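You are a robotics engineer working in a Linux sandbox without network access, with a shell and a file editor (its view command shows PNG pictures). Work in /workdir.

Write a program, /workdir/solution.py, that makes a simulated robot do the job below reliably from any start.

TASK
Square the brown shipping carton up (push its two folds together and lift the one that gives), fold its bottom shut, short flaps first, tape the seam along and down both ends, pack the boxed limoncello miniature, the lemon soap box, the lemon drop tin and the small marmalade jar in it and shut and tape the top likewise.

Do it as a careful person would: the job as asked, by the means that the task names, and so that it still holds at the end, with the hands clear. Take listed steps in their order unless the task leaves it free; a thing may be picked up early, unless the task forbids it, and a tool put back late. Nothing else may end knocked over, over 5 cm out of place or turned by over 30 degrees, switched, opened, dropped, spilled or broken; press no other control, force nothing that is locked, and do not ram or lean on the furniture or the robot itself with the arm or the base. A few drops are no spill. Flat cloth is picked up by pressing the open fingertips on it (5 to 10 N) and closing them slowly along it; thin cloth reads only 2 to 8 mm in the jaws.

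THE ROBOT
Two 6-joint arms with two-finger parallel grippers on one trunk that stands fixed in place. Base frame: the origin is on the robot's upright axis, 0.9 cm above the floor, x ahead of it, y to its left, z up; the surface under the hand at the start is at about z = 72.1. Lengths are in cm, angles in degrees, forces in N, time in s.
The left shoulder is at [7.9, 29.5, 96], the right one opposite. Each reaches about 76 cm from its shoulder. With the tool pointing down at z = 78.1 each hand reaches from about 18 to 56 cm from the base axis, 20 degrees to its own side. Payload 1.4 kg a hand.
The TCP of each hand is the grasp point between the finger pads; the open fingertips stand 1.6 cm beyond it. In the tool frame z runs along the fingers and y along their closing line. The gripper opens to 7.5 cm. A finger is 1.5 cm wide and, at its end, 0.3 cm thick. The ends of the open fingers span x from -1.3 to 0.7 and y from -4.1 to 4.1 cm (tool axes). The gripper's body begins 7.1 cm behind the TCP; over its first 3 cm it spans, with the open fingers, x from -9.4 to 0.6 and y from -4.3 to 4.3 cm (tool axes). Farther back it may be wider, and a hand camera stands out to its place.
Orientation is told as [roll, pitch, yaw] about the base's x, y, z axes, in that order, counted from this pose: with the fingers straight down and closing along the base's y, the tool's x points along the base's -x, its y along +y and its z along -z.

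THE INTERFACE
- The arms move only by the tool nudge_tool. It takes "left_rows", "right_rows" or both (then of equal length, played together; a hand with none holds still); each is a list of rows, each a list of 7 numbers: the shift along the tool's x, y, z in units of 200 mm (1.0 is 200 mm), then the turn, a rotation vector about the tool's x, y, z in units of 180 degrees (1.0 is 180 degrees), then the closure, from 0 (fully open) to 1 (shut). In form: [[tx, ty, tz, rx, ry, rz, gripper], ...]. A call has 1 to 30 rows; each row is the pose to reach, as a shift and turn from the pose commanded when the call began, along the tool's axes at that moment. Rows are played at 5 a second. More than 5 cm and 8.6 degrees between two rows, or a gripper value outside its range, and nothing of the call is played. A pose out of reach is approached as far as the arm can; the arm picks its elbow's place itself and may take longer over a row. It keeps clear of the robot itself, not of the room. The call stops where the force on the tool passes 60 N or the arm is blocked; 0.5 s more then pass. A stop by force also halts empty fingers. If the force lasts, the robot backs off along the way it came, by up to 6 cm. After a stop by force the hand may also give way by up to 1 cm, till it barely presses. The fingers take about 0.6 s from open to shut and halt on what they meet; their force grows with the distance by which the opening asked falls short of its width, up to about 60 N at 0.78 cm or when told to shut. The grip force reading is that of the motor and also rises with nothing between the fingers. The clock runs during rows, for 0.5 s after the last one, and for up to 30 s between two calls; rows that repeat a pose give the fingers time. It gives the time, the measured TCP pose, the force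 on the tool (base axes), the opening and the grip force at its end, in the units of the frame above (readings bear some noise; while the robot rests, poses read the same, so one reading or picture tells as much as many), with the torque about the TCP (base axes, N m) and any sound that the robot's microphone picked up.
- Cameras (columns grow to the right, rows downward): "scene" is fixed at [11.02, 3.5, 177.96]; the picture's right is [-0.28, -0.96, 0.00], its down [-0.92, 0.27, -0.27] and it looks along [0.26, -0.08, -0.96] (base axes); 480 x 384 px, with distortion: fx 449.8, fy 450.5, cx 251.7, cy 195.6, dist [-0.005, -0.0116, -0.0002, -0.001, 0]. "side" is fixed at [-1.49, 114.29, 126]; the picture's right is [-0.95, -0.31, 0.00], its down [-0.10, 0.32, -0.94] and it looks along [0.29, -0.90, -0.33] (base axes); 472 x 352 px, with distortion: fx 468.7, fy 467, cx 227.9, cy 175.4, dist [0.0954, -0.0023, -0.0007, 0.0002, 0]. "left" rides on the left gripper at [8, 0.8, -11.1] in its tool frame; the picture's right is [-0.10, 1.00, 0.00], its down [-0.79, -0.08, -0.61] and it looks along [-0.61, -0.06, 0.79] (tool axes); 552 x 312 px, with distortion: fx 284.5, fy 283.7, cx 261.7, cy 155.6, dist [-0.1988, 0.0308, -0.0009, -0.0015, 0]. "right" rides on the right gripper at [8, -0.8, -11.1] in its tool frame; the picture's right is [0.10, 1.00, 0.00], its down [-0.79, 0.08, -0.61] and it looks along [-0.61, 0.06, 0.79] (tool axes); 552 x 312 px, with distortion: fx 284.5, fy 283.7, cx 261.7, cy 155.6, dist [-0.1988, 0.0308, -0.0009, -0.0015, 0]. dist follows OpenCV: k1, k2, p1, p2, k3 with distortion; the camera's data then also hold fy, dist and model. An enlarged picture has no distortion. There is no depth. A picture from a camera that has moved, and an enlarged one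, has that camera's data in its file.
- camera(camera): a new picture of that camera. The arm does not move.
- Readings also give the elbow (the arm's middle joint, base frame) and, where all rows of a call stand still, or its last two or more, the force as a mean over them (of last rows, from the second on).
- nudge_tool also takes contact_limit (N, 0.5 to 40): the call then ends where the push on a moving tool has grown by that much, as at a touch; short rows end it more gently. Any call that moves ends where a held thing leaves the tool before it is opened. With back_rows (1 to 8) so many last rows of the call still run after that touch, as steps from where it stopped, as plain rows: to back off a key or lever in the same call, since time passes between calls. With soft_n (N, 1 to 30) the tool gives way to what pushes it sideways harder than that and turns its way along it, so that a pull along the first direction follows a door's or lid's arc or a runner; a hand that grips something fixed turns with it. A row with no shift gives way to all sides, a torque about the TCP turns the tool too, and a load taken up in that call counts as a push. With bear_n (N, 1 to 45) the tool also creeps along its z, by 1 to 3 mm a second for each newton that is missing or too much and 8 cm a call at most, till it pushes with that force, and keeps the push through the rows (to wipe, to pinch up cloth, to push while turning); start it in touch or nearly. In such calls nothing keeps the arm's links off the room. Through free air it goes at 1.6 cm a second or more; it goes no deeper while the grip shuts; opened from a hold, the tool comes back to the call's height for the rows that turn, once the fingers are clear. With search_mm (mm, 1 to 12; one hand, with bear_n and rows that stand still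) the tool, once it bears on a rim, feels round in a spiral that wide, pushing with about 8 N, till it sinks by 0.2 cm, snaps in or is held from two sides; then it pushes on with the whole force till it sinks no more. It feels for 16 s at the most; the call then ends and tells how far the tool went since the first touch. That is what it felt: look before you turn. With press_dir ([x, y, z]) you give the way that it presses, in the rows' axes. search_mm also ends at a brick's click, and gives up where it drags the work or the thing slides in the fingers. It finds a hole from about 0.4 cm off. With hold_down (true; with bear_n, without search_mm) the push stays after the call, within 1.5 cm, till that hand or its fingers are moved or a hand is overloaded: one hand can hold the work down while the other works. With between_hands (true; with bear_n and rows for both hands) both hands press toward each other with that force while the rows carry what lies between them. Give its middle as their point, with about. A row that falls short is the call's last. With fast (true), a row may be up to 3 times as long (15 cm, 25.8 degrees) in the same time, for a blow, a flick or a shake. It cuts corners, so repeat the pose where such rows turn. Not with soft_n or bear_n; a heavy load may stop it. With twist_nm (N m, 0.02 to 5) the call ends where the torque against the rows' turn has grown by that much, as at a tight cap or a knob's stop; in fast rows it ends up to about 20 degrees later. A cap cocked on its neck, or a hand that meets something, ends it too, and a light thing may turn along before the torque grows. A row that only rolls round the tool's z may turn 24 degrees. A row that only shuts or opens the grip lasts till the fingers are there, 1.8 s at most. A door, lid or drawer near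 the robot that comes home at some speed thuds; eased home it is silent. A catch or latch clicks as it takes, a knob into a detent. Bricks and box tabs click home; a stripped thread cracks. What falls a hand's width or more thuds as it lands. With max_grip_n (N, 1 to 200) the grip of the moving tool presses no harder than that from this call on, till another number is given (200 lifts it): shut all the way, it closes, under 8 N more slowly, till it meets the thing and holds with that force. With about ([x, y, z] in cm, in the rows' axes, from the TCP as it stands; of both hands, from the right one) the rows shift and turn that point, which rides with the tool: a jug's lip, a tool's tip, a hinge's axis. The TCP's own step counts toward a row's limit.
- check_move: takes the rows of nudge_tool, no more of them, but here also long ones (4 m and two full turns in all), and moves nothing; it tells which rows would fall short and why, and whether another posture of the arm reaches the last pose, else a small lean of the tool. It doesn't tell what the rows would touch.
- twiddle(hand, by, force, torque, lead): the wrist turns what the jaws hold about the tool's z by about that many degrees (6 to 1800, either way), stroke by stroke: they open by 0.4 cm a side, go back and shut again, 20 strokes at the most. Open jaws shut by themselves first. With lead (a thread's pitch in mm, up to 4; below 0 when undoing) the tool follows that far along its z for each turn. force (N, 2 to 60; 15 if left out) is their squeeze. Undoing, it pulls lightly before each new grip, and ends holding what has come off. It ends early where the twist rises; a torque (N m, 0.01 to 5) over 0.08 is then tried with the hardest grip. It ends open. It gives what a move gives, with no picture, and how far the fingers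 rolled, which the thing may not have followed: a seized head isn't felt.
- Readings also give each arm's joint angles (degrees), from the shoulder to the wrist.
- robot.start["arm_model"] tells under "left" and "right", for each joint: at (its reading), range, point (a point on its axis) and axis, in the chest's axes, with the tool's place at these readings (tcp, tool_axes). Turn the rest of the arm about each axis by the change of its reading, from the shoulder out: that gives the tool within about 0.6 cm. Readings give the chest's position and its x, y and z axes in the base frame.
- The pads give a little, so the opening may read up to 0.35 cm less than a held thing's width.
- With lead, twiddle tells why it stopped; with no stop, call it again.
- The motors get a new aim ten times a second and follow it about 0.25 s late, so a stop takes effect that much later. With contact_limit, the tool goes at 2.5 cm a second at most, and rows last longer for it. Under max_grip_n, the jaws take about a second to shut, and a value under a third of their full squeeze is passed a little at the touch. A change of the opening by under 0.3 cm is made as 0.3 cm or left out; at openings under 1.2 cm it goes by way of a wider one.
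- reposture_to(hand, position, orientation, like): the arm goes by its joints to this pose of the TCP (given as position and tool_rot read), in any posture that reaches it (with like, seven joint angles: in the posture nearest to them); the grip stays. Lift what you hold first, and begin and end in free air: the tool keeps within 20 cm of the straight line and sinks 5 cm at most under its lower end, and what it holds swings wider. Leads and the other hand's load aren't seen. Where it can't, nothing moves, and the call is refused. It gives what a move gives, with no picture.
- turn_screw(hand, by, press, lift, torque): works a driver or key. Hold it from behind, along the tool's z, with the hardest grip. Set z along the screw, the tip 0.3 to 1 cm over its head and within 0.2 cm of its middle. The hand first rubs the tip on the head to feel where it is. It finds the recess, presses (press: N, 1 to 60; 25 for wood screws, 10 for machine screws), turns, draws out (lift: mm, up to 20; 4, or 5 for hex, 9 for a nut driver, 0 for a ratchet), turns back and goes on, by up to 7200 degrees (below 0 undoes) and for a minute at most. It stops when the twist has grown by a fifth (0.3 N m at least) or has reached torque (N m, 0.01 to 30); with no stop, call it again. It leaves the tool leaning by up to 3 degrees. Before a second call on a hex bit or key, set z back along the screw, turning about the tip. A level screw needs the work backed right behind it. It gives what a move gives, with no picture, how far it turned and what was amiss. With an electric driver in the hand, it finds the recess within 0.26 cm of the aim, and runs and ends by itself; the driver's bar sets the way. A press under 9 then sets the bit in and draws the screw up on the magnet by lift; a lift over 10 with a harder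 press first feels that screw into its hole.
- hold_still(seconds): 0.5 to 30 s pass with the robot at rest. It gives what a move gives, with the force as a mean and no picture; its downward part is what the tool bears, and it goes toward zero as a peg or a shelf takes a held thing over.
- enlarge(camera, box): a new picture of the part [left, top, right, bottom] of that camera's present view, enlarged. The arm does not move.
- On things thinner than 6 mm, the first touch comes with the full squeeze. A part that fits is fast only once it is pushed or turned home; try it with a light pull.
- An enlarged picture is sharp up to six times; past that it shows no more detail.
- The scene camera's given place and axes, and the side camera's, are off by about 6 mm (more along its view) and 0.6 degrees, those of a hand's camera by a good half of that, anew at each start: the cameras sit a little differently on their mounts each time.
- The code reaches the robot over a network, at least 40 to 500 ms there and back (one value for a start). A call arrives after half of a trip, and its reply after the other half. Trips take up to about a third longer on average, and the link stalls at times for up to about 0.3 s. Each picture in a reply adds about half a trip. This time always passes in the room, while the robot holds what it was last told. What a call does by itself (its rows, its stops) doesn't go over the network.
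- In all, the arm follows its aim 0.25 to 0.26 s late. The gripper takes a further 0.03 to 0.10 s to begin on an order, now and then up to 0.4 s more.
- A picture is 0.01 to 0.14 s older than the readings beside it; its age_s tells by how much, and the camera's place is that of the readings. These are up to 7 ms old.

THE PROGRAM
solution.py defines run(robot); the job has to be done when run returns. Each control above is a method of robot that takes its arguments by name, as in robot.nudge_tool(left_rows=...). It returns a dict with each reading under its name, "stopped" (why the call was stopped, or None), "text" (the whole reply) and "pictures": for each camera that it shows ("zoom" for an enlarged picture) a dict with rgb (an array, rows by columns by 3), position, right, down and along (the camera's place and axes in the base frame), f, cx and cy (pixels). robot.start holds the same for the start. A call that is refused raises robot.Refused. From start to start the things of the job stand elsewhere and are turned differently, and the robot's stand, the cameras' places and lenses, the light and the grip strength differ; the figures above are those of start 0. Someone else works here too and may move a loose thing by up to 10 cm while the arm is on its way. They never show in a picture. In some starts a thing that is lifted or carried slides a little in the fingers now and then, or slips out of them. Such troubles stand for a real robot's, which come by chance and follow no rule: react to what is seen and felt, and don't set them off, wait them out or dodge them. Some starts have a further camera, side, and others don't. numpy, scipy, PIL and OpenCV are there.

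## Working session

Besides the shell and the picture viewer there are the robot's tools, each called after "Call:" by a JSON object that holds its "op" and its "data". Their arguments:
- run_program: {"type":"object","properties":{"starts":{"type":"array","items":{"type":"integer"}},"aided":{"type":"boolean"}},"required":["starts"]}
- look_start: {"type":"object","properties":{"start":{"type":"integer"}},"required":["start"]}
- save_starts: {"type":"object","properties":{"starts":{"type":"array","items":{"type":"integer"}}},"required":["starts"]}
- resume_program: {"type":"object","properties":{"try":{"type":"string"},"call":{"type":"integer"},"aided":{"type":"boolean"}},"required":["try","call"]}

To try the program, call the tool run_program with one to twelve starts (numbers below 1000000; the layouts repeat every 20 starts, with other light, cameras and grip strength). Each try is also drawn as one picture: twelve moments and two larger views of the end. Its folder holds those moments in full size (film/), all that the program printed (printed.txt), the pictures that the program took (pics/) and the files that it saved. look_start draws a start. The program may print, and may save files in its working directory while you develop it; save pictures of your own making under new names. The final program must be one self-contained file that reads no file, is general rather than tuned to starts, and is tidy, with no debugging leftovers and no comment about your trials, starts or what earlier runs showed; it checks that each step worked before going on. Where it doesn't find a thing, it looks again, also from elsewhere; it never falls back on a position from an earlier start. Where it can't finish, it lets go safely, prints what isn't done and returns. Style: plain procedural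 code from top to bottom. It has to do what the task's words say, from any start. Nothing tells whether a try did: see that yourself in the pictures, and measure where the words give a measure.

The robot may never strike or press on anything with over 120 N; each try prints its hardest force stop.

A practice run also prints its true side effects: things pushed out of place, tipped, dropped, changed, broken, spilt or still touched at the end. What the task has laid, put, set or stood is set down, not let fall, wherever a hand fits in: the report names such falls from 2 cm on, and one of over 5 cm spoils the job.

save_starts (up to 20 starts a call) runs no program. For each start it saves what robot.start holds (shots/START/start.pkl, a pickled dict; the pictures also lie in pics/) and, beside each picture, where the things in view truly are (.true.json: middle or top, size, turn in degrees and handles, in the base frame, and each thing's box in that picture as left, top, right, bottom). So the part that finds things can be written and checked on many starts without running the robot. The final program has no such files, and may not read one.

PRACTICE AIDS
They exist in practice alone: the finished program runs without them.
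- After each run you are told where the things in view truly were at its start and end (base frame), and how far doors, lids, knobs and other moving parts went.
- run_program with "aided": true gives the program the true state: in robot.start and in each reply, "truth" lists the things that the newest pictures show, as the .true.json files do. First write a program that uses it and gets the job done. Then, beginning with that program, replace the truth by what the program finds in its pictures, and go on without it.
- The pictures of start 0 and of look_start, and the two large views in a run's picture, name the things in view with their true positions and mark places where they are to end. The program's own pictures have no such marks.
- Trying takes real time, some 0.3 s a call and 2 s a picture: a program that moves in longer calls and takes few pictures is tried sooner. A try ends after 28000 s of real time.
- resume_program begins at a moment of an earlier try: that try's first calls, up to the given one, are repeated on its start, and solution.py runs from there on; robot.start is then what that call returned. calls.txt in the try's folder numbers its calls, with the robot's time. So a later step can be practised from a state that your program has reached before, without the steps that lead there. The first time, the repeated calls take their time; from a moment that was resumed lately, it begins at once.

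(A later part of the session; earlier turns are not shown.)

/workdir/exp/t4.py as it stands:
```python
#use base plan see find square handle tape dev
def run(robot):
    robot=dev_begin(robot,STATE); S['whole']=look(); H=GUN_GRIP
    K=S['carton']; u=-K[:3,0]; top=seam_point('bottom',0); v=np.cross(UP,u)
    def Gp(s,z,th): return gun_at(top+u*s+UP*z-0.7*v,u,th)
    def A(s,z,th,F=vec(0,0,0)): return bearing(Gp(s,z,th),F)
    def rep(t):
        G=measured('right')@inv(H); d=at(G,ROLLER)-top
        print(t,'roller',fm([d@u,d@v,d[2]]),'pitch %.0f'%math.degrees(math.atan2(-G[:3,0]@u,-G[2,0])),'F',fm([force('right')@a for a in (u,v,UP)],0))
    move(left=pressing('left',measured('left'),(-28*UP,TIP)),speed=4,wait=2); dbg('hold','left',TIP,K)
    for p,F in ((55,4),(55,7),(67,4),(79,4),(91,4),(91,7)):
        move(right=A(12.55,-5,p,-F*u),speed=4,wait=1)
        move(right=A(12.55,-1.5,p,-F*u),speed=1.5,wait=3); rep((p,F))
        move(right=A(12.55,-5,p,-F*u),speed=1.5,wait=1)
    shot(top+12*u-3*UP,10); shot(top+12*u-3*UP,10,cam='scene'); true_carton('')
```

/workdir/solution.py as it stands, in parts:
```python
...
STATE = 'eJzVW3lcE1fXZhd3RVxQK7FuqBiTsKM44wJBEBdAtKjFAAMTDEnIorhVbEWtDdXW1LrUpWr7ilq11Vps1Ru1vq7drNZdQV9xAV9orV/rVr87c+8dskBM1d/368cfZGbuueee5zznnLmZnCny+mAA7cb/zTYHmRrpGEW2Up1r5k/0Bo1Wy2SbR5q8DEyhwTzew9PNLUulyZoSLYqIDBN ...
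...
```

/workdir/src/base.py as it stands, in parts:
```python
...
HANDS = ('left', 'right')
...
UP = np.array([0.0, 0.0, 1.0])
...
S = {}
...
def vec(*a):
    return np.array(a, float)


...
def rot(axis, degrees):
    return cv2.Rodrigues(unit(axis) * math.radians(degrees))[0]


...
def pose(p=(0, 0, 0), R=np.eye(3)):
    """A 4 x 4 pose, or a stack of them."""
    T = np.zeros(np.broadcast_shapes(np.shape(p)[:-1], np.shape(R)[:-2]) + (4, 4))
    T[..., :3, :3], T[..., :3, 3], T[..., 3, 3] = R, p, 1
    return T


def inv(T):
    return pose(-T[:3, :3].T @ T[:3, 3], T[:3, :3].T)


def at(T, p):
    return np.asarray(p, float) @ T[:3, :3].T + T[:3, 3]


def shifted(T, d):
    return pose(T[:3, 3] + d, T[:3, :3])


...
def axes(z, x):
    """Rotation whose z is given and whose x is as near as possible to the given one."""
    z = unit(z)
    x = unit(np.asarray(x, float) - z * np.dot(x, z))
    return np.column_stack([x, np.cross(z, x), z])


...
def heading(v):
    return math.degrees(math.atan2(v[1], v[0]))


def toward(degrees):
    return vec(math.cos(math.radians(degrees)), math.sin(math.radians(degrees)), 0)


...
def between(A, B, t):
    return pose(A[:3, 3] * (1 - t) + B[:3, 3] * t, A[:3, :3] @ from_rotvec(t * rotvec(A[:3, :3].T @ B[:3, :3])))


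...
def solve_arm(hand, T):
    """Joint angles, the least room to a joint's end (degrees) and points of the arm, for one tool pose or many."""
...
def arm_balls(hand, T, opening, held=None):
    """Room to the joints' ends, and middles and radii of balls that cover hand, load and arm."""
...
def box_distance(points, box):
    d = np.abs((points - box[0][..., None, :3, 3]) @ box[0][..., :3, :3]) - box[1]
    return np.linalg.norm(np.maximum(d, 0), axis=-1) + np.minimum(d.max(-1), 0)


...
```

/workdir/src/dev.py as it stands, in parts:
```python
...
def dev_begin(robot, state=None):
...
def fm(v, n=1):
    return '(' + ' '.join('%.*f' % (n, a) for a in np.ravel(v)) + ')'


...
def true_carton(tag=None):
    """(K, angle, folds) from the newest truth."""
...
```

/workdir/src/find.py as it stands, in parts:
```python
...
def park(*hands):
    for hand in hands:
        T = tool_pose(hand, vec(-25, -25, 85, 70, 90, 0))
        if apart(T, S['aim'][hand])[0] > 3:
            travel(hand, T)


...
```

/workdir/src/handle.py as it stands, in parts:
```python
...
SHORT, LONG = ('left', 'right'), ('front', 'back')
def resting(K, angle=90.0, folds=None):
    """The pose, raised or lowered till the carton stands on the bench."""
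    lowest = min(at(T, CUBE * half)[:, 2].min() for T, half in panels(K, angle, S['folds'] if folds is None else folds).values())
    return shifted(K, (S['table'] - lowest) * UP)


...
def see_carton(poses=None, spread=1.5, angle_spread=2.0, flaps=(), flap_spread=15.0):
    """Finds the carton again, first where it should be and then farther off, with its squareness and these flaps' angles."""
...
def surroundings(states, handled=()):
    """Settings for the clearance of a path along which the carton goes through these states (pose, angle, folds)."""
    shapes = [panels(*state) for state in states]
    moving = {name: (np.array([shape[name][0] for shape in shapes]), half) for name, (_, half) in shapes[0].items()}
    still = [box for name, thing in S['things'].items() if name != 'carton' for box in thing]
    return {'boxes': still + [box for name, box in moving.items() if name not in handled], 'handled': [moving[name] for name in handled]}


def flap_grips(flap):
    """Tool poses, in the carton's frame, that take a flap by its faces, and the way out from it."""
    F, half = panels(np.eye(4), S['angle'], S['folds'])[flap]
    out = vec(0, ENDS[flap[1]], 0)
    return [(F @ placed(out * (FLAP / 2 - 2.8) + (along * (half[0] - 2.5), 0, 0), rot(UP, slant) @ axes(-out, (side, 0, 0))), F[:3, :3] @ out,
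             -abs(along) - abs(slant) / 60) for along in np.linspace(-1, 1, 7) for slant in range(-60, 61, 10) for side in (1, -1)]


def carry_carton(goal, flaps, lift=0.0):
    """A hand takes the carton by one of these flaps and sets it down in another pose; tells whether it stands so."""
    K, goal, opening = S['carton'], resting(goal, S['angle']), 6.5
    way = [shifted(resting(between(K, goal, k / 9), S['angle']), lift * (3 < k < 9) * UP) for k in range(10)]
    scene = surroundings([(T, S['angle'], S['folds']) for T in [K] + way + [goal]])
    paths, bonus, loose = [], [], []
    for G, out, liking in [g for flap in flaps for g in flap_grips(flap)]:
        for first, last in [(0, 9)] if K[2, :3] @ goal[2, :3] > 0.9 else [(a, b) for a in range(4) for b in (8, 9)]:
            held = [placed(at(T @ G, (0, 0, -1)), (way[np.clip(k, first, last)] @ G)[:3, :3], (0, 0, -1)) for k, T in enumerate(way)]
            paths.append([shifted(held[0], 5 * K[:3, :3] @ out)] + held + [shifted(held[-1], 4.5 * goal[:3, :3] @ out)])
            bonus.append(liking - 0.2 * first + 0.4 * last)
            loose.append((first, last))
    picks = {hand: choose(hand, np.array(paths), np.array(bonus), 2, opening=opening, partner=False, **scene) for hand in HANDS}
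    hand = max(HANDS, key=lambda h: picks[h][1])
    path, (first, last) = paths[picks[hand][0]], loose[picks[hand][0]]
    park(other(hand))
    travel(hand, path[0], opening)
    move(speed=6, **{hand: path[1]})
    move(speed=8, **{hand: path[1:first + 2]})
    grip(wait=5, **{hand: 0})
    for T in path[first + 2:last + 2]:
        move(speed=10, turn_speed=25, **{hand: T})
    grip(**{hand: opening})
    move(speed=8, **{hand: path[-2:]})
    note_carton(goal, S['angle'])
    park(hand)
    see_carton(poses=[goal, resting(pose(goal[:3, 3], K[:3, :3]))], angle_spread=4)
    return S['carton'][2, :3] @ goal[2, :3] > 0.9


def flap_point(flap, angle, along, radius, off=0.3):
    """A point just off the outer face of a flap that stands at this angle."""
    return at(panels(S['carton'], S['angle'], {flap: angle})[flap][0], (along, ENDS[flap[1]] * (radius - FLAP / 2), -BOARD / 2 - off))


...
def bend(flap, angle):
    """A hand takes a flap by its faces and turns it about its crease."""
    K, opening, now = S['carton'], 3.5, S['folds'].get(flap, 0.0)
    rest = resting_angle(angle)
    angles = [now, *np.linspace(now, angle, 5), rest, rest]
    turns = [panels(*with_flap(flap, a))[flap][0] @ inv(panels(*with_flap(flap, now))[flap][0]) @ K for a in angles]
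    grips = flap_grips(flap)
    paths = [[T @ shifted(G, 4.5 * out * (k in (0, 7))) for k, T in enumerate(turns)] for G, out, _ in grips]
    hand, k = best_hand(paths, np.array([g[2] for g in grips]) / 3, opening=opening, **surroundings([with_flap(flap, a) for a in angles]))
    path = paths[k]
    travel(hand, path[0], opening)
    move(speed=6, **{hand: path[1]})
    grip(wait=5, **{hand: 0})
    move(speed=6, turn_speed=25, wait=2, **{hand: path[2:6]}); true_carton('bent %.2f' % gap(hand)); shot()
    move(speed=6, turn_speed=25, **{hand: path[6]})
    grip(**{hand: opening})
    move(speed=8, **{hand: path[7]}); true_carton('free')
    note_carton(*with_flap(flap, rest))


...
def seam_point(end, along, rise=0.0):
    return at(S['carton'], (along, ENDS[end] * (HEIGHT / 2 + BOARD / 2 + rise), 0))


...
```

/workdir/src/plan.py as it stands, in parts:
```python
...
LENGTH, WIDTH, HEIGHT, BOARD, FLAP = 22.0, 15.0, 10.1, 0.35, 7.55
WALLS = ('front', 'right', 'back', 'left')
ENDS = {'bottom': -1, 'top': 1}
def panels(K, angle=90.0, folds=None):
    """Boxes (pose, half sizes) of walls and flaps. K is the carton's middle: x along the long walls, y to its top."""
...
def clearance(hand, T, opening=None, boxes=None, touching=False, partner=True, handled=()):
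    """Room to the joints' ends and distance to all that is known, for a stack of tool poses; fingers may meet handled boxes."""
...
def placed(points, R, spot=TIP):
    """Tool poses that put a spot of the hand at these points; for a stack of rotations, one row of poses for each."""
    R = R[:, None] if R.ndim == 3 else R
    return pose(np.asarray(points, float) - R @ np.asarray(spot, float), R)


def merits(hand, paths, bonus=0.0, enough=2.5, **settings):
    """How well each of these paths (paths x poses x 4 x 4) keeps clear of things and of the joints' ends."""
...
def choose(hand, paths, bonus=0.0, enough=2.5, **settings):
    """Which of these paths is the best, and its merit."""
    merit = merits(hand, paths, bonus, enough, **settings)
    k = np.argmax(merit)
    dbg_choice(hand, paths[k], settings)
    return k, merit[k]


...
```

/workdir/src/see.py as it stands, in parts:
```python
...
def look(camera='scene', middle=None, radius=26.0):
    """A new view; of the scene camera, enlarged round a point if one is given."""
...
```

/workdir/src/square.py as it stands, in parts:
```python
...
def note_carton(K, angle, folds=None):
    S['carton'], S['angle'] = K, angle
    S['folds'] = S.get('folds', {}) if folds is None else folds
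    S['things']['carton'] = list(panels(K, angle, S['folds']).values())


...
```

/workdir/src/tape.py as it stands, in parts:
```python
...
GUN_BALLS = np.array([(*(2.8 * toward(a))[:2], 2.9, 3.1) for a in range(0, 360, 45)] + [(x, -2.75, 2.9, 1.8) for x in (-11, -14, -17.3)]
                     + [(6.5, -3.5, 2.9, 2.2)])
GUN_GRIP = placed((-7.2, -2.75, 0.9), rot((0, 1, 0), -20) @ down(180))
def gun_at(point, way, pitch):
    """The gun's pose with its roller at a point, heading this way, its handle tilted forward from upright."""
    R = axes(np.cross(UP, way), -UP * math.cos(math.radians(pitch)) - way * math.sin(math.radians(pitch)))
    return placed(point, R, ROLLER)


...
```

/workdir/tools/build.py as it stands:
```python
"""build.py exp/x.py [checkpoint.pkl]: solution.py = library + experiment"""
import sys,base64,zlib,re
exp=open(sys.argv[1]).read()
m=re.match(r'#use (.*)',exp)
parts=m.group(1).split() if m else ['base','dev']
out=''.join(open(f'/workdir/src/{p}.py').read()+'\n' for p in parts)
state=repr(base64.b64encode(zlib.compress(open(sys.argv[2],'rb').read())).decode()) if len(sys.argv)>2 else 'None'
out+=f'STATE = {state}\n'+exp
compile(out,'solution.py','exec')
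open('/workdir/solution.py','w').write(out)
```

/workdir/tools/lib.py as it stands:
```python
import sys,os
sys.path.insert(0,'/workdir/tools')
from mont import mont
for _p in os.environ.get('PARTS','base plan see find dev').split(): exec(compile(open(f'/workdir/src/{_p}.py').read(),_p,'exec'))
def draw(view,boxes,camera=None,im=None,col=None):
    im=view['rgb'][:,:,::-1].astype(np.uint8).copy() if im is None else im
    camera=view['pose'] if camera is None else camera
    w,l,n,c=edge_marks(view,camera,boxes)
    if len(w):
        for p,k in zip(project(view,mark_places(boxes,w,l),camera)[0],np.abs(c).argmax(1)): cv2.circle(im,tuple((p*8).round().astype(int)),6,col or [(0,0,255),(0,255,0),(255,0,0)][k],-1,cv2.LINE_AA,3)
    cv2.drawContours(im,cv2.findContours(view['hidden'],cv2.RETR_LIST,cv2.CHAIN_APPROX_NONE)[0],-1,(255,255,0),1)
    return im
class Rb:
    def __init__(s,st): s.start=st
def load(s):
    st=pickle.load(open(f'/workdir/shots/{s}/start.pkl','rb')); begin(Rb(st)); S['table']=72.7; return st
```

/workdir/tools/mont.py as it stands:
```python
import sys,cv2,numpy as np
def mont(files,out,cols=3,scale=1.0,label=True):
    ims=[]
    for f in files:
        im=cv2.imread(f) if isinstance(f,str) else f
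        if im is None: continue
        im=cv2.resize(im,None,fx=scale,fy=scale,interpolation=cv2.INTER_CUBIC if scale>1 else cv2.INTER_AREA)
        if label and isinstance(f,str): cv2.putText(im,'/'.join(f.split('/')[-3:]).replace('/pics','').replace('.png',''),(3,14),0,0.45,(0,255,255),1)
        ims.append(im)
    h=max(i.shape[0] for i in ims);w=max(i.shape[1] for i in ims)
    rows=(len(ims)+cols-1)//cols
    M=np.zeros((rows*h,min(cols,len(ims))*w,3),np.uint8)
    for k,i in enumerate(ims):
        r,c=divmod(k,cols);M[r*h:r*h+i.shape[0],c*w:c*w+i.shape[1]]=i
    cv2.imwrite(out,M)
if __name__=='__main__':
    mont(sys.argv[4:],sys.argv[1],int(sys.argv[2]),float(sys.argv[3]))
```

```bash
cd /workdir && sed -i 's/,(79,4),(91,4),(91,7))/,(76,4),(76,7))/' exp/t4.py && python3 tools/build.py exp/t4.py runs/047_start15/ck_down.pkl && python3 tools/dry.py 15 v 2>&1 | grep -v roller | tail -1
cat >> tools/lib.py <<'EOF'
def ck(f,s=15):
    load(s); S.update(pickle.load(open('/workdir/runs/'+f,'rb'))[0])
EOF
sed -i "s/'base plan see find dev'/'base plan see find square handle tape dev'/" tools/lib.py
cat > /tmp/s3.py <<'EOF'
exec(open('/workdir/tools/lib.py').read())
ck('047_start15/ck_down.pkl')
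K=S['carton']; u=-K[:3,0]; top=seam_point('bottom',0)
for p in (55,62,67,72,76,80):
    T=gun_at(top+12.55*u-3*UP,u,p)@GUN_GRIP
    print(p,fm(solve_arm('right',T)[0],0),clearance('right',T,boxes=[]),clearance('right',T,boxes=[],partner=False)[1])
EOF
python3 /tmp/s3.py
```

```text
<run_path>.Failed: the right hand cannot reach [20. -4. 95.] [ 91.  -8. 174. -65. 135. -61.]
55 (81 -42 165 -20 122 -49) (np.float64(8.905134087076277), np.float64(4.196742221057537)) 4.281591244068237
62 (88 -32 170 -36 131 -55) (np.float64(4.317730183096273), np.float64(3.5132736825094026)) 3.5132736825094026
67 (92 -21 173 -51 136 -60) (np.float64(1.5833138850185833), np.float64(3.1227821082947056)) 3.1227821082947056
72 (96 -6 175 -69 140 -66) (np.float64(-0.2577749298279173), np.float64(2.8558800183936857)) 2.8558800183936857
76 (98 8 175 -85 143 -71) (np.float64(-0.7567429578708129), np.float64(2.719995562136268)) 2.719995562136268
80 (100 22 175 -101 145 -76) (np.float64(-14.748093138558716), np.float64(1.7727271569326748)) 1.7727271569326748
```

```bash
cd /workdir && sed -i 's/(67,4),(76,4),(76,7))/(65,4),(65,7))/' exp/t4.py && python3 tools/build.py exp/t4.py runs/047_start15/ck_down.pkl && python3 tools/dry.py 15 v 2>&1 | grep -v roller | tail -1
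cat > /tmp/s1.py <<'EOF'
exec(open('/workdir/tools/lib.py').read())
load(15)
H=GUN_GRIP; S['held']['right'] = np.column_stack([at(inv(GUN_GRIP), GUN_BALLS[:, :3]), GUN_BALLS[:, 3]])
ps=np.arange(-90,121,5)
def rng(top,u,s):
    T=np.array([[gun_at(top+u*s+UP*z,u,p)@H for z in (-5,1)] for p in ps])
    room,free=clearance('right',T,opening=2,boxes=[],partner=False)
    ok=ps[(room.min(1)>10)&(free.min(1)>1)]
    return (ok.min(),ok.max()) if len(ok) else (99,-99)
for h in (17.9,10.5):
  for cx,cy in ((38,-25),(38,-15),(38,-5),(45,-25),(45,-15),(45,-5),(52,-25),(52,-15)):
    top=vec(cx,cy,72.7+h)
    print(h,cx,cy,' '.join('az%d:%4d..%3d'%(az,rng(top,toward(az),-14)[0],rng(top,toward(az),13)[1]) for az in (75,90,105,120,135,150)))
EOF
python3 /tmp/s1.py
```

```text
<run_path>.Failed: the right hand cannot reach [20. -4. 95.] [ 90. -14. 173. -58. 133. -58.]
17.9 38 -25 az75: -70.. 45 az90: -65.. 55 az105: -55.. 65 az120: -40.. 75 az135: -15.. 75 az150:   0.. 30
17.9 38 -15 az75: -55.. 20 az90: -75.. 40 az105: -75.. 60 az120: -60.. 75 az135: -35.. 80 az150: -10.. 75
17.9 38 -5 az75: -35..  0 az90: -65.. 15 az105: -75.. 35 az120: -85.. 55 az135: -70.. 60 az150: -20.. 80
17.9 45 -25 az75: -75.. 40 az90: -85.. 70 az105: -65.. 85 az120: -25.. 80 az135:  -5.. 75 az150:  10.. 45
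17.9 45 -15 az75: -65.. 15 az90: -80.. 40 az105: -85.. 80 az120: -70.. 80 az135: -15.. 80 az150:   0.. 70
17.9 45 -5 az75: -40..  0 az90: -70.. 10 az105: -85.. 35 az120: -85.. 65 az135: -30.. 65 az150:   0.. 80
17.9 52 -25 az75: -80.. 25 az90: -85.. 95 az105: -50.. 95 az120:  -5.. 80 az135:  10.. 70 az150:  20.. 50
17.9 52 -15 az75: -70..  5 az90: -85.. 25 az105: -85.. 95 az120: -25.. 80 az135:   0.. 80 az150:  15.. 70
10.5 38 -25 az75: -50.. 50 az90: -50.. 55 az105: -50.. 55 az120: -45.. 55 az135: -25.. 20 az150:  -5.. 20
10.5 38 -15 az75: -10.. 30 az90: -50.. 50 az105: -50.. 55 az120: -50.. 55 az135: -45.. 55 az150: -20.. 30
10.5 38 -5 az75: -10.. 10 az90: -50.. 25 az105: -50.. 50 az120: -50.. 50 az135: -50.. 55 az150: -35.. 50
10.5 45 -25 az75: -50.. 50 az90: -50.. 70 az105: -50.. 70 az120: -35.. 65 az135: -10.. 35 az150:   0.. 25
10.5 45 -15 az75: -50.. 25 az90: -50.. 50 az105: -50.. 75 az120: -50.. 65 az135: -25.. 55 az150:  -5.. 40
10.5 45 -5 az75: -25..  5 az90: -50.. 20 az105: -50.. 50 az120: -50.. 65 az135: -45.. 55 az150: -15.. 55
10.5 52 -25 az75: -50.. 40 az90: -50.. 90 az105: -50.. 90 az120: -20.. 70 az135:   0.. 60 az150:  10.. 35
10.5 52 -15 az75: -50.. 15 az90: -50.. 40 az105: -50.. 90 az120: -40.. 70 az135: -10.. 65 az150:   5.. 55
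```

Call:
{"op": "resume_program", "data": {"try": "047_start15", "call": 319, "aided": true}}

```text
start 15: the program crashed; ended at 808 s after 8 calls; force stops 0; side effects: order carton back bottom is still touched; order gun is still touched; picture: runs/049_start15/film.png
truly, at the start (base frame, cm): brown shipping carton middle [49.6, -11.7, 72.2], turned -96.0 degrees; boxed limoncello miniature middle [62.2, 21.3, 74.7], turned 172.0 degrees; brown shipping carton inside top [45.1, -11.2, 79.9], turned -96.0 degrees; lemon soap box middle [63.9, 29.9, 74.3], turned 172.0 degrees; lemon drop tin middle [64.5, 9.8, 74.2], turned 169.0 degrees; small marmalade jar middle [55.7, 11.5, 74.8], turned 169.0 degrees; brown shipping carton front bottom flap middle [40.7, -10.8, 72.2], turned to 0.0 degrees (shut 90.0, open 0.0); brown shipping carton back bottom flap middle [39.2, -25.7, 73.1], turned to 0.0 degrees (shut 90.0, open 0.0); brown shipping carton left bottom flap middle [41.5, -7.3, 72.8], turned to 0.0 degrees (shut 90.0, open 0.0); brown shipping carton back wall middle [48.0, -26.6, 73.1], turned to 178.0 degrees (shut 90.0, open 0.0); brown shipping carton left wall middle [49.9, -8.2, 72.8], turned to 2.0 degrees (shut 90.0, open 0.0); terracotta tile middle [45.8, 64.3, 72.5], turned -88.0 degrees; brown shipping carton front top flap middle [58.4, -12.6, 72.2], turned to 0.0 degrees (shut 90.0, open 0.0); brown shipping carton left top flap middle [58.4, -9.1, 72.8], turned to 0.0 degrees (shut 90.0, open 0.0); brown shipping carton back top flap middle [56.9, -27.5, 73.1], turned to 0.0 degrees (shut 90.0, open 0.0); folded blue t-shirt middle [65.2, 64.1, 77.2], turned -87.0 degrees
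truly, at the end (base frame, cm): brown shipping carton middle [41.8, -24.6, 84.7], turned -25.0 degrees; boxed limoncello miniature middle [62.2, 21.3, 74.7], turned 172.0 degrees; brown shipping carton inside top [45.0, -17.7, 89.1], turned -25.0 degrees; lemon soap box middle [63.9, 29.9, 74.3], turned 172.0 degrees; lemon drop tin middle [64.5, 9.8, 74.2], turned 169.0 degrees; small marmalade jar middle [55.7, 11.5, 74.8], turned 169.0 degrees; brown shipping carton back bottom flap middle [46.9, -14.3, 89.7], turned to 90.2 degrees (shut 90.0, open 0.0); blue tape gun middle [26.3, -7.2, 97.8], turned -24.0 degrees; brown shipping carton back wall middle [48.5, -10.8, 84.7], turned to 91.3 degrees (shut 90.0, open 0.0); brown shipping carton left bottom flap middle [38.4, -14.7, 89.3], turned to 89.9 degrees (shut 90.0, open 0.0); brown shipping carton front bottom flap middle [43.4, -21.2, 89.7], turned to 90.2 degrees (shut 90.0, open 0.0); brown shipping carton left wall middle [35.0, -13.1, 84.7], turned to 88.7 degrees (shut 90.0, open 0.0); brown shipping carton right bottom flap middle [51.9, -20.7, 89.3], turned to 89.9 degrees (shut 90.0, open 0.0); brown shipping carton back top flap middle [48.5, -10.8, 75.8], turned to 0.4 degrees (shut 90.0, open 0.0); brown shipping carton left top flap middle [35.0, -13.1, 76.2], turned to 0.0 degrees (shut 90.0, open 0.0); order board middle [61.8, 19.3, 72.4], turned 169.0 degrees
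truly, parts that move: brown shipping carton front bottom flap turns from 90 (shut) to 0 (open) degrees: 0 at the start, 0 to 90.3 on the way, 90.2 at the end; brown shipping carton back bottom flap turns from 90 (shut) to 0 (open) degrees: 0 at the start, 0 to 90.3 on the way, 90.2 at the end; brown shipping carton left bottom flap turns from 90 (shut) to 0 (open) degrees: 0 at the start, 0 to 90 on the way, 89.9 at the end; brown shipping carton back wall turns from 90 (shut) to 0 (open) degrees: 178 at the start, 91.3 to 178 on the way, 91.3 at the end; brown shipping carton left wall turns from 90 (shut) to 0 (open) degrees: 2 at the start, 2 to 88.7 on the way, 88.7 at the end; brown shipping carton front top flap turns from 90 (shut) to 0 (open) degrees: 0 at the start, 0 to 0 on the way, 0 at the end; brown shipping carton left top flap turns from 90 (shut) to 0 (open) degrees: 0 at the start, 0 to 0 on the way, 0 at the end; brown shipping carton back top flap turns from 90 (shut) to 0 (open) degrees: 0 at the start, 0 to 0.4 on the way, 0.4 at the end
hold l (-4.68 -4.05 6.09)(0 -2 27)
(55, 4) roller (12.0 -0.3 -1.4) pitch 56 F (2 2 -5)
   [326] heard: rip, rip
(55, 7) roller (11.7 -0.1 -1.3) pitch 56 F (4 -1 -6)
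Traceback (most recent call last):
  File "solution.py", line 1387, in run
    move(right=A(12.55,-5,p,-F*u),speed=4,wait=1)
               ~^^^^^^^^^^^^^^^^^
  File "solution.py", line 1381, in A
    def A(s,z,th,F=vec(0,0,0)): return bearing(Gp(s,z,th),F)
                                       ~~~~~~~^^^^^^^^^^^^^^
  File "solution.py", line 1170, in bearing
    return pressing('right', G @ GUN_GRIP, (GUN_WEIGHT * UP, at(inv(GUN_GRIP), GUN_MIDDLE)), (push, at(inv(GUN_GRIP), ROLLER)))
  File "solution.py", line 219, in pressing
    raise Failed('the %s hand cannot reach %s %s' % (hand, np.round(T[:3, 3]), np.round(q)))
<run_path>.Failed: the right hand cannot reach [20. -4. 95.] [ 90. -14. 173. -58. 133. -58.]
```

```bash
cd /workdir && cat > exp/p1.py <<'EOF'
#use base plan see find square handle tape dev
def run(robot):
    robot=dev_begin(robot,STATE); S['whole']=look(); S['verbose']=False
    global resting_angle, shot
    shot=lambda *a,**k:None
    resting_angle=lambda a: 0.5*a
    see_carton()
    for flap,angles in ((('right','bottom'),(-60,60,-25)),(('left','bottom'),(35,-15,-35,60))):
        for a in angles:
            bend(flap,a); park(*HANDS); look(); K,ang,f=true_carton('after %d'%a)
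            note_carton(resting(K,ang,f),ang,{k:v for k,v in f.items() if abs(v)>2})
EOF
sed -i "s/; true_carton('bent %.2f' % gap(hand)); shot()/; print('   bent', fl())/; s/move(speed=8, \*\*{hand: path\[7\]}); true_carton('free')/move(speed=8, **{hand: path[7]})/" src/handle.py
python3 tools/build.py exp/p1.py runs/037_start15/ck_stood.pkl && python3 tools/dry.py 15 2>&1 | tail -3
```

```text
dry ok
```

Call:
{"op": "resume_program", "data": {"try": "037_start15", "call": 146, "aided": true}}

```text
start 15: the program ran to its end; ended at 518 s after 65 calls; force stops 0; side effects: none; picture: runs/050_start15/film.png
truly, at the start (base frame, cm): brown shipping carton middle [49.6, -11.7, 72.2], turned -96.0 degrees; boxed limoncello miniature middle [62.2, 21.3, 74.7], turned 172.0 degrees; brown shipping carton inside top [45.1, -11.2, 79.9], turned -96.0 degrees; lemon soap box middle [63.9, 29.9, 74.3], turned 172.0 degrees; lemon drop tin middle [64.5, 9.8, 74.2], turned 169.0 degrees; small marmalade jar middle [55.7, 11.5, 74.8], turned 169.0 degrees; brown shipping carton front bottom flap middle [40.7, -10.8, 72.2], turned to 0.0 degrees (shut 90.0, open 0.0); brown shipping carton back bottom flap middle [39.2, -25.7, 73.1], turned to 0.0 degrees (shut 90.0, open 0.0); brown shipping carton left bottom flap middle [41.5, -7.3, 72.8], turned to 0.0 degrees (shut 90.0, open 0.0); brown shipping carton back wall middle [48.0, -26.6, 73.1], turned to 178.0 degrees (shut 90.0, open 0.0); brown shipping carton left wall middle [49.9, -8.2, 72.8], turned to 2.0 degrees (shut 90.0, open 0.0); terracotta tile middle [45.8, 64.3, 72.5], turned -88.0 degrees; brown shipping carton front top flap middle [58.4, -12.6, 72.2], turned to 0.0 degrees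 (shut 90.0, open 0.0); brown shipping carton left top flap middle [58.4, -9.1, 72.8], turned to 0.0 degrees (shut 90.0, open 0.0); brown shipping carton back top flap middle [56.9, -27.5, 73.1], turned to 0.0 degrees (shut 90.0, open 0.0); folded blue t-shirt middle [65.2, 64.1, 77.2], turned -87.0 degrees
truly, at the end (base frame, cm): brown shipping carton middle [36.6, -18.9, 84.7], turned -93.0 degrees; boxed limoncello miniature middle [62.2, 21.3, 74.7], turned 172.0 degrees; brown shipping carton inside top [44.2, -19.4, 89.1], turned -93.0 degrees; lemon soap box middle [63.9, 29.9, 74.3], turned 172.0 degrees; lemon drop tin middle [64.5, 9.8, 74.2], turned 169.0 degrees; small marmalade jar middle [55.7, 11.5, 74.8], turned 169.0 degrees; brown shipping carton right bottom flap middle [43.5, -31.3, 93.1], turned to -3.5 degrees (shut 90.0, open 0.0); brown shipping carton front bottom flap middle [36.5, -18.9, 93.5], turned to -1.4 degrees (shut 90.0, open 0.0); brown shipping carton right wall middle [43.5, -31.1, 84.7], turned to 85.5 degrees (shut 90.0, open 0.0); brown shipping carton back bottom flap middle [51.9, -21.0, 93.5], turned to -1.1 degrees (shut 90.0, open 0.0); brown shipping carton left bottom flap middle [44.6, -10.6, 92.7], turned to 28.8 degrees (shut 90.0, open 0.0)
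truly, parts that move: brown shipping carton front bottom flap turns from 90 (shut) to 0 (open) degrees: 0 at the start, -1.4 to 0.1 on the way, -1.4 at the end; brown shipping carton back bottom flap turns from 90 (shut) to 0 (open) degrees: 0 at the start, -2.4 to 1.3 on the way, -1.1 at the end; brown shipping carton left bottom flap turns from 90 (shut) to 0 (open) degrees: 0 at the start, -13.3 to 59.1 on the way, 28.8 at the end; brown shipping carton back wall turns from 90 (shut) to 0 (open) degrees: 178 at the start, 45 to 178 on the way, 94.5 at the end; brown shipping carton left wall turns from 90 (shut) to 0 (open) degrees: 2 at the start, 2 to 135 on the way, 85.5 at the end; brown shipping carton front top flap turns from 90 (shut) to 0 (open) degrees: 0 at the start, 0 to 1.4 on the way, 0.3 at the end; brown shipping carton left top flap turns from 90 (shut) to 0 (open) degrees: 0 at the start, 0 to 0 on the way, 0 at the end; brown shipping carton back top flap turns from 90 (shut) to 0 (open) degrees: 0 at the start, 0 to 0.2 on the way, 0.2 at the end
   bent rb=-8
[157] after -60 carton (44.4 -19.8 84.7) e az -91 z 0.00 fz -1.00 nz -0.00 ang 86.7  
   bent rb=59
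[166] after 60 carton (44.5 -20.2 84.7) e az -91 z -0.00 fz -1.00 nz 0.00 ang 86.2  bb=-1 rb=29
   bent rb=-18
[175] after -25 carton (44.3 -21.2 84.7) e az -91 z -0.00 fz -1.00 nz -0.00 ang 85.6  bb=-1 rb=-4
   bent lb=34 rb=-4
[184] after 35 carton (44.4 -21.5 84.7) e az -90 z 0.00 fz -1.00 nz -0.00 ang 85.2  bb=-1 rb=-4 lb=15
   bent lb=-11 rb=-4
[193] after -15 carton (44.4 -21.8 84.7) e az -91 z 0.00 fz -1.00 nz -0.00 ang 85.1  bb=-1 rb=-4 lb=-2
   bent lb=-13 rb=-4
[202] after -35 carton (44.3 -19.7 84.7) e az -92 z 0.00 fz -1.00 nz -0.00 ang 84.9  bb=-1 rb=-4 lb=-2
   bent lb=59 rb=-4
[211] after 60 carton (44.2 -19.9 84.7) e az -93 z -0.00 fz -1.00 nz -0.00 ang 85.5  fb=-1 bb=-1 rb=-4 lb=29
```

```bash
cd /workdir && python3 - <<'EOF'
s=open('src/handle.py').read()
a=s.index("def carry_carton("); b=s.index("def flap_point(")
s=s[:a]+'''def corner_grips(flap):
    """Like flap_grips, for the ends of a flap on which the carton stands."""
    F, half = panels(np.eye(4), S['angle'], S['folds'])[flap]
    out = vec(0, ENDS[flap[1]], 0)
    return [(F @ placed(out * (FLAP / 2 - 2.6) + (end * (half[0] - 3.2), 0, 0), axes(out - (end * slope, 0, 0), -out)), F[:3, 0] * end * 1.2, 0)
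            for end in (1, -1) for slope in (0.85, 0.95, 1.05)]


def plan_carry(K, goal, grips, opening):
    """The best way to take the carton from one pose to another: merit, hand, its path, and the first and last step with shut jaws."""
    tipping = K[2, :3] @ goal[2, :3] < 0.9
    way = [shifted(resting(between(K, goal, k / 9), S['angle']), tipping * (3 < k < 9) * UP) for k in range(10)]
    scene = surroundings([(T, S['angle'], S['folds']) for T in [K] + way + [goal]])
    if K[2, 1] < -0.9 and tipping:
        scene['boxes'] = [box for box in scene['boxes'] if abs(box[1][1] - FLAP / 2) > 0.01]
    way, (G, out, liking) = np.array(way), (np.array(part) for part in zip(*grips))
    loose = [(a, b) for a in range(4 if abs(K[2, 1]) < 0.5 else 1) for b in (8, 9)] if tipping else [(0, 9)]
    paths = []
    for first, last in loose:
        exact = way @ G[:, None]
        R = exact[:, np.clip(np.arange(10), first, last), :3, :3]
        held = pose(exact[..., :3, 3] - exact[..., :3, 2] + R[..., 2], R)[:, [0, *range(10), 9]]
        held[:, 0, :3, 3] += 5 * out @ K[:3, :3].T
        held[:, -1, :3, 3] += 4.5 * out @ goal[:3, :3].T
        paths.append(held)
    paths, bonus = np.concatenate(paths), np.concatenate([liking - 0.2 * first - 0.4 * (9 - last) for first, last in loose])
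    picks = {hand: choose(hand, paths, bonus, 2, opening=opening, partner=False, **scene) for hand in HANDS}
    hand = max(HANDS, key=lambda h: picks[h][1])
    k, merit = picks[hand]
    return merit, hand, list(paths[k]), *loose[k // len(G)]


'''+s[b:]
open('src/handle.py','w').write(s)
EOF
cat > /tmp/s4.py <<'EOF'
exec(open('/workdir/tools/lib.py').read())
ck('048_start15/ck_taped.pkl'); S['verbose']=False; S['angle']=90
S['things']={}
def UPS(az,p): return resting(pose((*p,0),rot(UP,az)@rot((1,0,0),-90)))
def LIE(topaz,wall,p):
    z=UP*(1 if wall=='back' else -1); y=toward(topaz)
    return resting(pose((*p,0),np.column_stack([np.cross(y,z),y,z])))
def UPR(az,p): return resting(pose((*p,0),rot(UP,az)@rot((1,0,0),90)))
p=(44,-17)
t=time.time()
for wall in LONG:
  for az in (-10,-25,-40,-55,-70,-85,-100,-115,-130):
    r=[]
    for ta in range(0,360,20):
        m=plan_carry(UPS(az,p),LIE(ta,wall,p),corner_grips((wall,'top')),4)
        if m[0]>0.5: r.append('%d:%s%.1f'%(ta,m[1][0],m[0]))
    print(wall,az,' '.join(r))
print(time.time()-t)
for ta in range(60,320,20):
    K=LIE(ta,'back',p); r=[]
    for d in (-40,-20,0,20,40):
        m=plan_carry(K,UPR(heading(K[:3,0])+d,p),flap_grips(('back','top')),6.5)
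        r.append('%d:%s%.1f'%(d,m[1][0],m[0]))
    print(ta,' '.join(r))
print(time.time()-t)
EOF
python3 /tmp/s4.py
```

```text
front -10 
front -25 
front -40 
front -55 
front -70 
front -85 
front -100 
front -115 
front -130 
back -10 
back -25 
back -40 
back -55 
back -70 
back -85 
back -100 
back -115 
back -130 
3.9494504928588867
60 -40:l1.7 -20:l1.4 0:l1.4 20:l-0.0 40:l-403.4
80 -40:l1.1 -20:l1.0 0:r0.1 20:r0.1 40:r0.2
100 -40:l0.4 -20:r0.5 0:r0.7 20:r1.2 40:r1.2
120 -40:r0.6 -20:r1.2 0:r1.4 20:r1.4 40:r1.5
140 -40:r0.8 -20:r1.3 0:r1.7 20:r1.5 40:r1.4
160 -40:r0.9 -20:r1.0 0:r0.7 20:r0.6 40:r0.7
180 -40:r0.1 -20:r0.0 0:r-0.0 20:r-0.2 40:r-0.7
200 -40:r-4.2 -20:r-1.0 0:l-0.6 20:l-0.1 40:l-0.7
220 -40:r1.1 -20:r1.1 0:r0.7 20:r0.6 40:r0.5
240 -40:r1.5 -20:r1.4 0:r1.6 20:r1.7 40:r1.7
260 -40:r1.4 -20:r1.5 0:r1.7 20:r1.7 40:r1.5
280 -40:r1.5 -20:r1.4 0:r1.3 20:r0.9 40:r0.6
300 -40:r1.2 -20:r1.0 0:r0.7 20:r0.5 40:r-0.4
13.857832670211792
```

```bash
cd /workdir && cat > /tmp/s5.py <<'EOF'
exec(open('/tmp/s4.py').read().split("t=time.time()")[0])
for wall in LONG:
  for az in range(20,-161,-15):
    K=UPS(az,p); g=corner_grips((wall,'top'))
    st=' '.join('%s%d:%.0f'%(h[0],i//3,solve_arm(h,K@g[i][0])[1]) for h in HANDS for i in (0,3) if solve_arm(h,K@g[i][0])[1]>0)
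    r=sorted([(plan_carry(K,LIE(ta,wall,p),g,4)[:2],ta) for ta in range(0,360,20)])[::-1][:4]
    if st: print(wall,az,st,'|',' '.join('%d:%s%.1f'%(ta,m[1][0],m[0]) for m,ta in r if m[0]>-50))
EOF
python3 /tmp/s5.py
```

```text
front -25 r1:6 | 
front -40 r1:33 | 260:r-18.6
front -55 r0:5 r1:50 | 260:r-23.2
front -70 r0:27 r1:30 | 
front -85 r0:48 r1:9 | 
front -100 r0:37 | 140:r-5.0
front -115 l1:21 r0:10 | 
front -160 l0:21 | 
back 20 l0:21 | 
back 5 l0:8 | 
back -25 r0:15 | 20:r-4.3 40:r-4.7 0:r-4.7
back -40 r0:31 | 20:r-4.3 40:r-4.7 0:r-4.8
back -55 r0:25 | 20:r-4.3 40:r-4.7 0:r-4.8 60:r-5.0
back -85 r1:19 | 20:r-4.4 0:r-4.8 40:r-4.8
back -100 r1:33 | 20:r-4.3 0:r-4.6 40:r-4.8 340:r-5.2
back -115 r1:17 | 20:r-4.3 0:r-4.7 40:r-4.8
```

```bash
cd /workdir && cat > /tmp/s5.py <<'EOF'
exec(open('/tmp/s4.py').read().split("t=time.time()")[0])
K=UPS(-40,p); g=corner_grips(('back','top'))
for G,o,_ in g[:3]:
    room,m,r=arm_balls('right',K@G,4)
    print('table',fm((m[:,2]-r-S['table']).min()),[(n,int((box_distance(m,b)-r).argmin()),fm((box_distance(m,b)-r).min())) for n,b in panels(K,90,S['folds']).items() if (box_distance(m,b)-r).min()<1])
for wall in LONG:
  g=corner_grips((wall,'top'))
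  for i in (1,4):
    print(wall,i//3,' '.join('%d:%.0f'%(ta,solve_arm('right',LIE(ta,wall,p)@g[i][0])[1]) for ta in range(0,360,20) if solve_arm('right',LIE(ta,wall,p)@g[i][0])[1]>0))
EOF
python3 /tmp/s5.py
```

```text
table (1.7) [('back', 47, '(-0.7)'), (('back', 'bottom'), 47, '(-0.8)'), ('left', 47, '(0.0)'), (('left', 'bottom'), 47, '(-0.2)'), (('left', 'top'), 16, '(-0.7)')]
table (1.1) [('back', 47, '(-0.9)'), (('back', 'bottom'), 47, '(-0.8)'), ('left', 47, '(-0.4)'), (('left', 'bottom'), 47, '(-0.3)'), (('left', 'top'), 12, '(-0.6)')]
table (0.5) [('back', 47, '(-0.8)'), (('back', 'bottom'), 47, '(-0.5)'), ('left', 47, '(-0.5)'), (('left', 'bottom'), 47, '(-0.3)'), (('left', 'top'), 12, '(-0.7)')]
front 0 0:0 20:15
front 1 0:2 20:13
back 0 0:0 20:15
back 1 0:2 20:13
```

```bash
cd /workdir && cat > /tmp/s6.py <<'EOF'
exec(open('/tmp/s4.py').read().split("t=time.time()")[0])
def side_grips(flap):
    F, half = panels(np.eye(4), S['angle'], S['folds'])[flap]
    out = vec(0, ENDS[flap[1]], 0); r=[]
    for end in (1,-1):
      for slant in range(0,151,10):
        for side in (1,-1):
            R=rot(UP,-end*slant)@axes(-out,(side,0,0))
            r.append((F@placed(out*(FLAP/2-2.2)+(end*(half[0]-2.5),0,0),R),-F[:3,:3]@R[:,2],0))
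    return r
src=open('/workdir/src/handle.py').read()
exec(src[src.index('def plan_carry'):src.index('def flap_point')].replace("K[2, 1] < -0.9 and tipping","False"))
for flap in (('right','top'),('left','top'),('front','top'),('back','top')):
 for beta in (-35,-60):
  S['folds'].update({(w,'top'):0 for w in WALLS}); S['folds'][flap]=beta; g=side_grips(flap)
  for az in (-40,-65,-90):
    K=UPS(az,p); out=[]
    for wall in LONG:
        r=sorted([(plan_carry(K,LIE(ta,wall,p),g,3.5)[:2],ta) for ta in range(0,360,20)])[::-1][:5]
        out.append(wall+' '+' '.join('%d:%s%.1f'%(ta,m[1][0],m[0]) for m,ta in r if m[0]>-1))
    print(flap[0],beta,az,' | '.join(out))
EOF
python3 /tmp/s6.py
```

```text
right -35 -40 front  | back 
right -35 -65 front  | back 
right -35 -90 front  | back 
right -60 -40 front  | back 
right -60 -65 front  | back 
right -60 -90 front  | back 
left -35 -40 front  | back 
left -35 -65 front  | back 
left -35 -90 front  | back 
left -60 -40 front  | back 
left -60 -65 front  | back 
left -60 -90 front  | back 
front -35 -40 front  | back 
front -35 -65 front  | back 
front -35 -90 front  | back 
front -60 -40 front  | back 
front -60 -65 front  | back 
front -60 -90 front  | back 
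back -35 -40 front  | back 
back -35 -65 front  | back 
back -35 -90 front  | back 
back -60 -40 front  | back 
back -60 -65 front  | back 
back -60 -90 front  | back 
```

```bash
cd /workdir && cat > /tmp/s7.py <<'EOF'
exec(open('/tmp/s6.py').read().split("for flap in (('right'")[0])
def mer(hand,K,G):
    sc=surroundings([(K,90,S['folds'])])
    return merits(hand,(K@G)[:,None],0,2,opening=3,partner=False,**sc)
for flap in (('right','top'),('front','top')):
 for beta in (-35,-60):
  S['folds'].update({(w,'top'):0 for w in WALLS}); S['folds'][flap]=beta; g=side_grips(flap); G=np.array([a[0] for a in g])
  names=[(e,s,d) for e in (1,-1) for s in range(0,151,10) for d in (1,-1)]
  for hand in HANDS:
    azs=np.arange(-180,180,10)
    A=np.array([mer(hand,UPS(az,p),G) for az in azs])
    B={w:np.array([mer(hand,LIE(ta,w,p),G) for ta in azs]) for w in LONG}
    for i,n in enumerate(names[:32]):
        if A[:,i].max()>0.6: print(flap[0],beta,hand[0],n,'start %.1f'%A[:,i].max(),azs[A[:,i]>0.6][[0,-1]],' '.join('%s %.1f %s'%(w,B[w][:,i].max(),azs[B[w][:,i]>0.6]) for w in LONG if B[w][:,i].max()>0.6))
EOF
python3 /tmp/s7.py
```

```text
(no output)
```

```bash
cd /workdir && cat > /tmp/s8.py <<'EOF'
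exec(open('/tmp/s6.py').read().split("for flap in (('right'")[0])
for flap in (('right','top'),):
 for beta in (-35,-60,-80):
  S['folds'][flap]=beta; g=side_grips(flap); K=UPS(-60,p)
  names=[(e,s,d) for e in (1,-1) for s in range(0,151,10) for d in (1,-1)]
  for n,(G,_,_) in list(zip(names,g))[18:32]:
    room,m,r=arm_balls('right',K@G,3); m,r=m[:48],r[:48]
    print(beta,n,'table',fm((m[:,2]-r-S['table']).min()),min([(round((box_distance(m,b)-r).min(),1).item(),int((box_distance(m,b)-r).argmin())) for n,b in panels(K,90,S['folds']).items()]),end=' | ' if n[2]==1 else '\n')
EOF
python3 /tmp/s8.py
```

```text
-35 (1, 90, 1) table (-6.8) (1.2, 6) | -35 (1, 90, -1) table (-5.9) (-0.2, 11)
-35 (1, 100, 1) table (-5.4) (1.3, 4) | -35 (1, 100, -1) table (-3.8) (-0.5, 11)
-35 (1, 110, 1) table (-3.8) (1.0, 8) | -35 (1, 110, -1) table (-1.6) (-0.8, 21)
-35 (1, 120, 1) table (-2.1) (0.6, 12) | -35 (1, 120, -1) table (0.8) (-0.9, 22)
-35 (1, 130, 1) table (-0.4) (0.1, 12) | -35 (1, 130, -1) table (2.5) (-1.5, 43)
-35 (1, 140, 1) table (1.2) (-1.8, 47) | -35 (1, 140, -1) table (2.5) (-2.3, 41)
-35 (1, 150, 1) table (2.5) (-1.9, 47) | -35 (1, 150, -1) table (2.5) (-3.0, 42)
-60 (1, 90, 1) table (-3.3) (1.2, 6) | -60 (1, 90, -1) table (-1.7) (0.6, 15)
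-60 (1, 100, 1) table (-2.4) (1.3, 4) | -60 (1, 100, -1) table (-0.4) (-0.3, 15)
-60 (1, 110, 1) table (-1.4) (1.3, 4) | -60 (1, 110, -1) table (0.9) (-0.8, 21)
-60 (1, 120, 1) table (-0.4) (1.3, 4) | -60 (1, 120, -1) table (2.4) (-0.9, 29)
-60 (1, 130, 1) table (0.7) (0.1, 47) | -60 (1, 130, -1) table (3.7) (-1.5, 43)
-60 (1, 140, 1) table (1.9) (-1.6, 47) | -60 (1, 140, -1) table (3.7) (-2.3, 41)
-60 (1, 150, 1) table (3.0) (-0.5, 16) | -60 (1, 150, -1) table (3.7) (-3.0, 42)
-80 (1, 90, 1) table (0.9) (1.2, 6) | -80 (1, 90, -1) table (2.6) (1.1, 15)
-80 (1, 100, 1) table (1.2) (1.3, 4) | -80 (1, 100, -1) table (2.9) (0.1, 15)
-80 (1, 110, 1) table (1.5) (1.3, 4) | -80 (1, 110, -1) table (3.1) (-0.8, 20)
-80 (1, 120, 1) table (1.9) (1.3, 4) | -80 (1, 120, -1) table (3.4) (-0.9, 28)
-80 (1, 130, 1) table (2.3) (0.1, 47) | -80 (1, 130, -1) table (3.6) (-1.5, 43)
-80 (1, 140, 1) table (2.7) (-1.6, 47) | -80 (1, 140, -1) table (3.8) (-2.3, 41)
-80 (1, 150, 1) table (3.1) (-0.3, 46) | -80 (1, 150, -1) table (3.9) (-3.0, 42)
```

```bash
cd /workdir && for i in 026 027 028 029 030 031 032 033 034 035 036; do echo "== $i: $(sed -n '/^def run/,$p' runs/${i}_start15/solution.py | tail -n +2 | tr '\n' ' ' | cut -c60-260)"; done; grep -l between_hands runs/*/solution.py | tr '\n' ' '
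```

```text
== 026: ench_frame(); note_carton(lying(*at(C,(0,1,0))[:2],heading(C[:3,0])+3,90,S['table']),90); C=see_lying(90,3)     def back(a,r=5): return at(C,(7.5,-5.05-r*math.cos(math.radians(a))-0.5*math.sin(math.rad
== 027: ench_frame(); note_carton(lying(*at(C,(0,1,0))[:2],heading(C[:3,0])+3,90,S['table']),90)     T=measured('left'); move(left=[T,shifted(T,1.5*UP-3*C[:3,1]),shifted(T,5*UP-5*C[:3,1])],speed=6)     K=see_c
== 028: ench_frame(); note_carton(lying(*at(C,(0,1,0))[:2],heading(C[:3,0])+3,90,S['table']),90)     T=measured('left'); move(left=[T,shifted(T,1.5*UP-3*C[:3,1]),shifted(T,5*UP-5*C[:3,1])],speed=6)     K=see_c
== 029: ench_frame(); note_carton(lying(*at(C,(0,1,0))[:2],heading(C[:3,0])+3,90,S['table']),90)     T=measured('left'); move(left=[T,shifted(T,1.5*UP-3*C[:3,1]),shifted(T,5*UP-5*C[:3,1])],speed=6)     K=see_c
== 030: ench_frame(); note_carton(lying(*at(C,(0,1,0))[:2],heading(C[:3,0])+3,90,S['table']),90)     T=measured('left'); move(left=[T,shifted(T,1.5*UP-3*C[:3,1]),shifted(T,5*UP-5*C[:3,1])],speed=6)     K=see_c
== 031: ench_frame(); note_carton(lying(*at(C,(0,1,0))[:2],heading(C[:3,0])+3,90,S['table']),90)     T=measured('left'); move(left=[T,shifted(T,1.5*UP-3*C[:3,1]),shifted(T,5*UP-5*C[:3,1])],speed=6)     K=see_c
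== 032: ench_frame(); note_carton(lying(*at(C,(0,1,0))[:2],heading(C[:3,0])+3,90,S['table']),90)     T=measured('left'); move(left=[T,shifted(T,1.5*UP-3*C[:3,1]),shifted(T,5*UP-5*C[:3,1])],speed=6)     K=see_c
== 033: ench_frame(); note_carton(lying(*at(C,(0,1,0))[:2],heading(C[:3,0])+3,90,S['table']),90)     T=measured('left'); move(left=[T,shifted(T,1.5*UP-3*C[:3,1]),shifted(T,5*UP-5*C[:3,1])],speed=6)     K=see_c
== 034: ench_frame(); note_carton(lying(*at(C,(0,1,0))[:2],heading(C[:3,0])+3,90,S['table']),90)     T=measured('left'); move(left=[T,shifted(T,1.5*UP-3*C[:3,1]),shifted(T,5*UP-5*C[:3,1])],speed=6)     K=see_c
== 035: ench_frame(); note_carton(lying(*at(C,(0,1,0))[:2],heading(C[:3,0])+3,90,S['table']),90)     T=measured('left'); move(left=[T,shifted(T,1.5*UP-3*C[:3,1]),shifted(T,5*UP-5*C[:3,1])],speed=6)     K=see_c
== 036: ench_frame(); note_carton(lying(*at(C,(0,1,0))[:2],heading(C[:3,0])+3,90,S['table']),90)     T=measured('left'); move(left=[T,shifted(T,1.5*UP-3*C[:3,1]),shifted(T,5*UP-5*C[:3,1])],speed=6)     K=see_c
```

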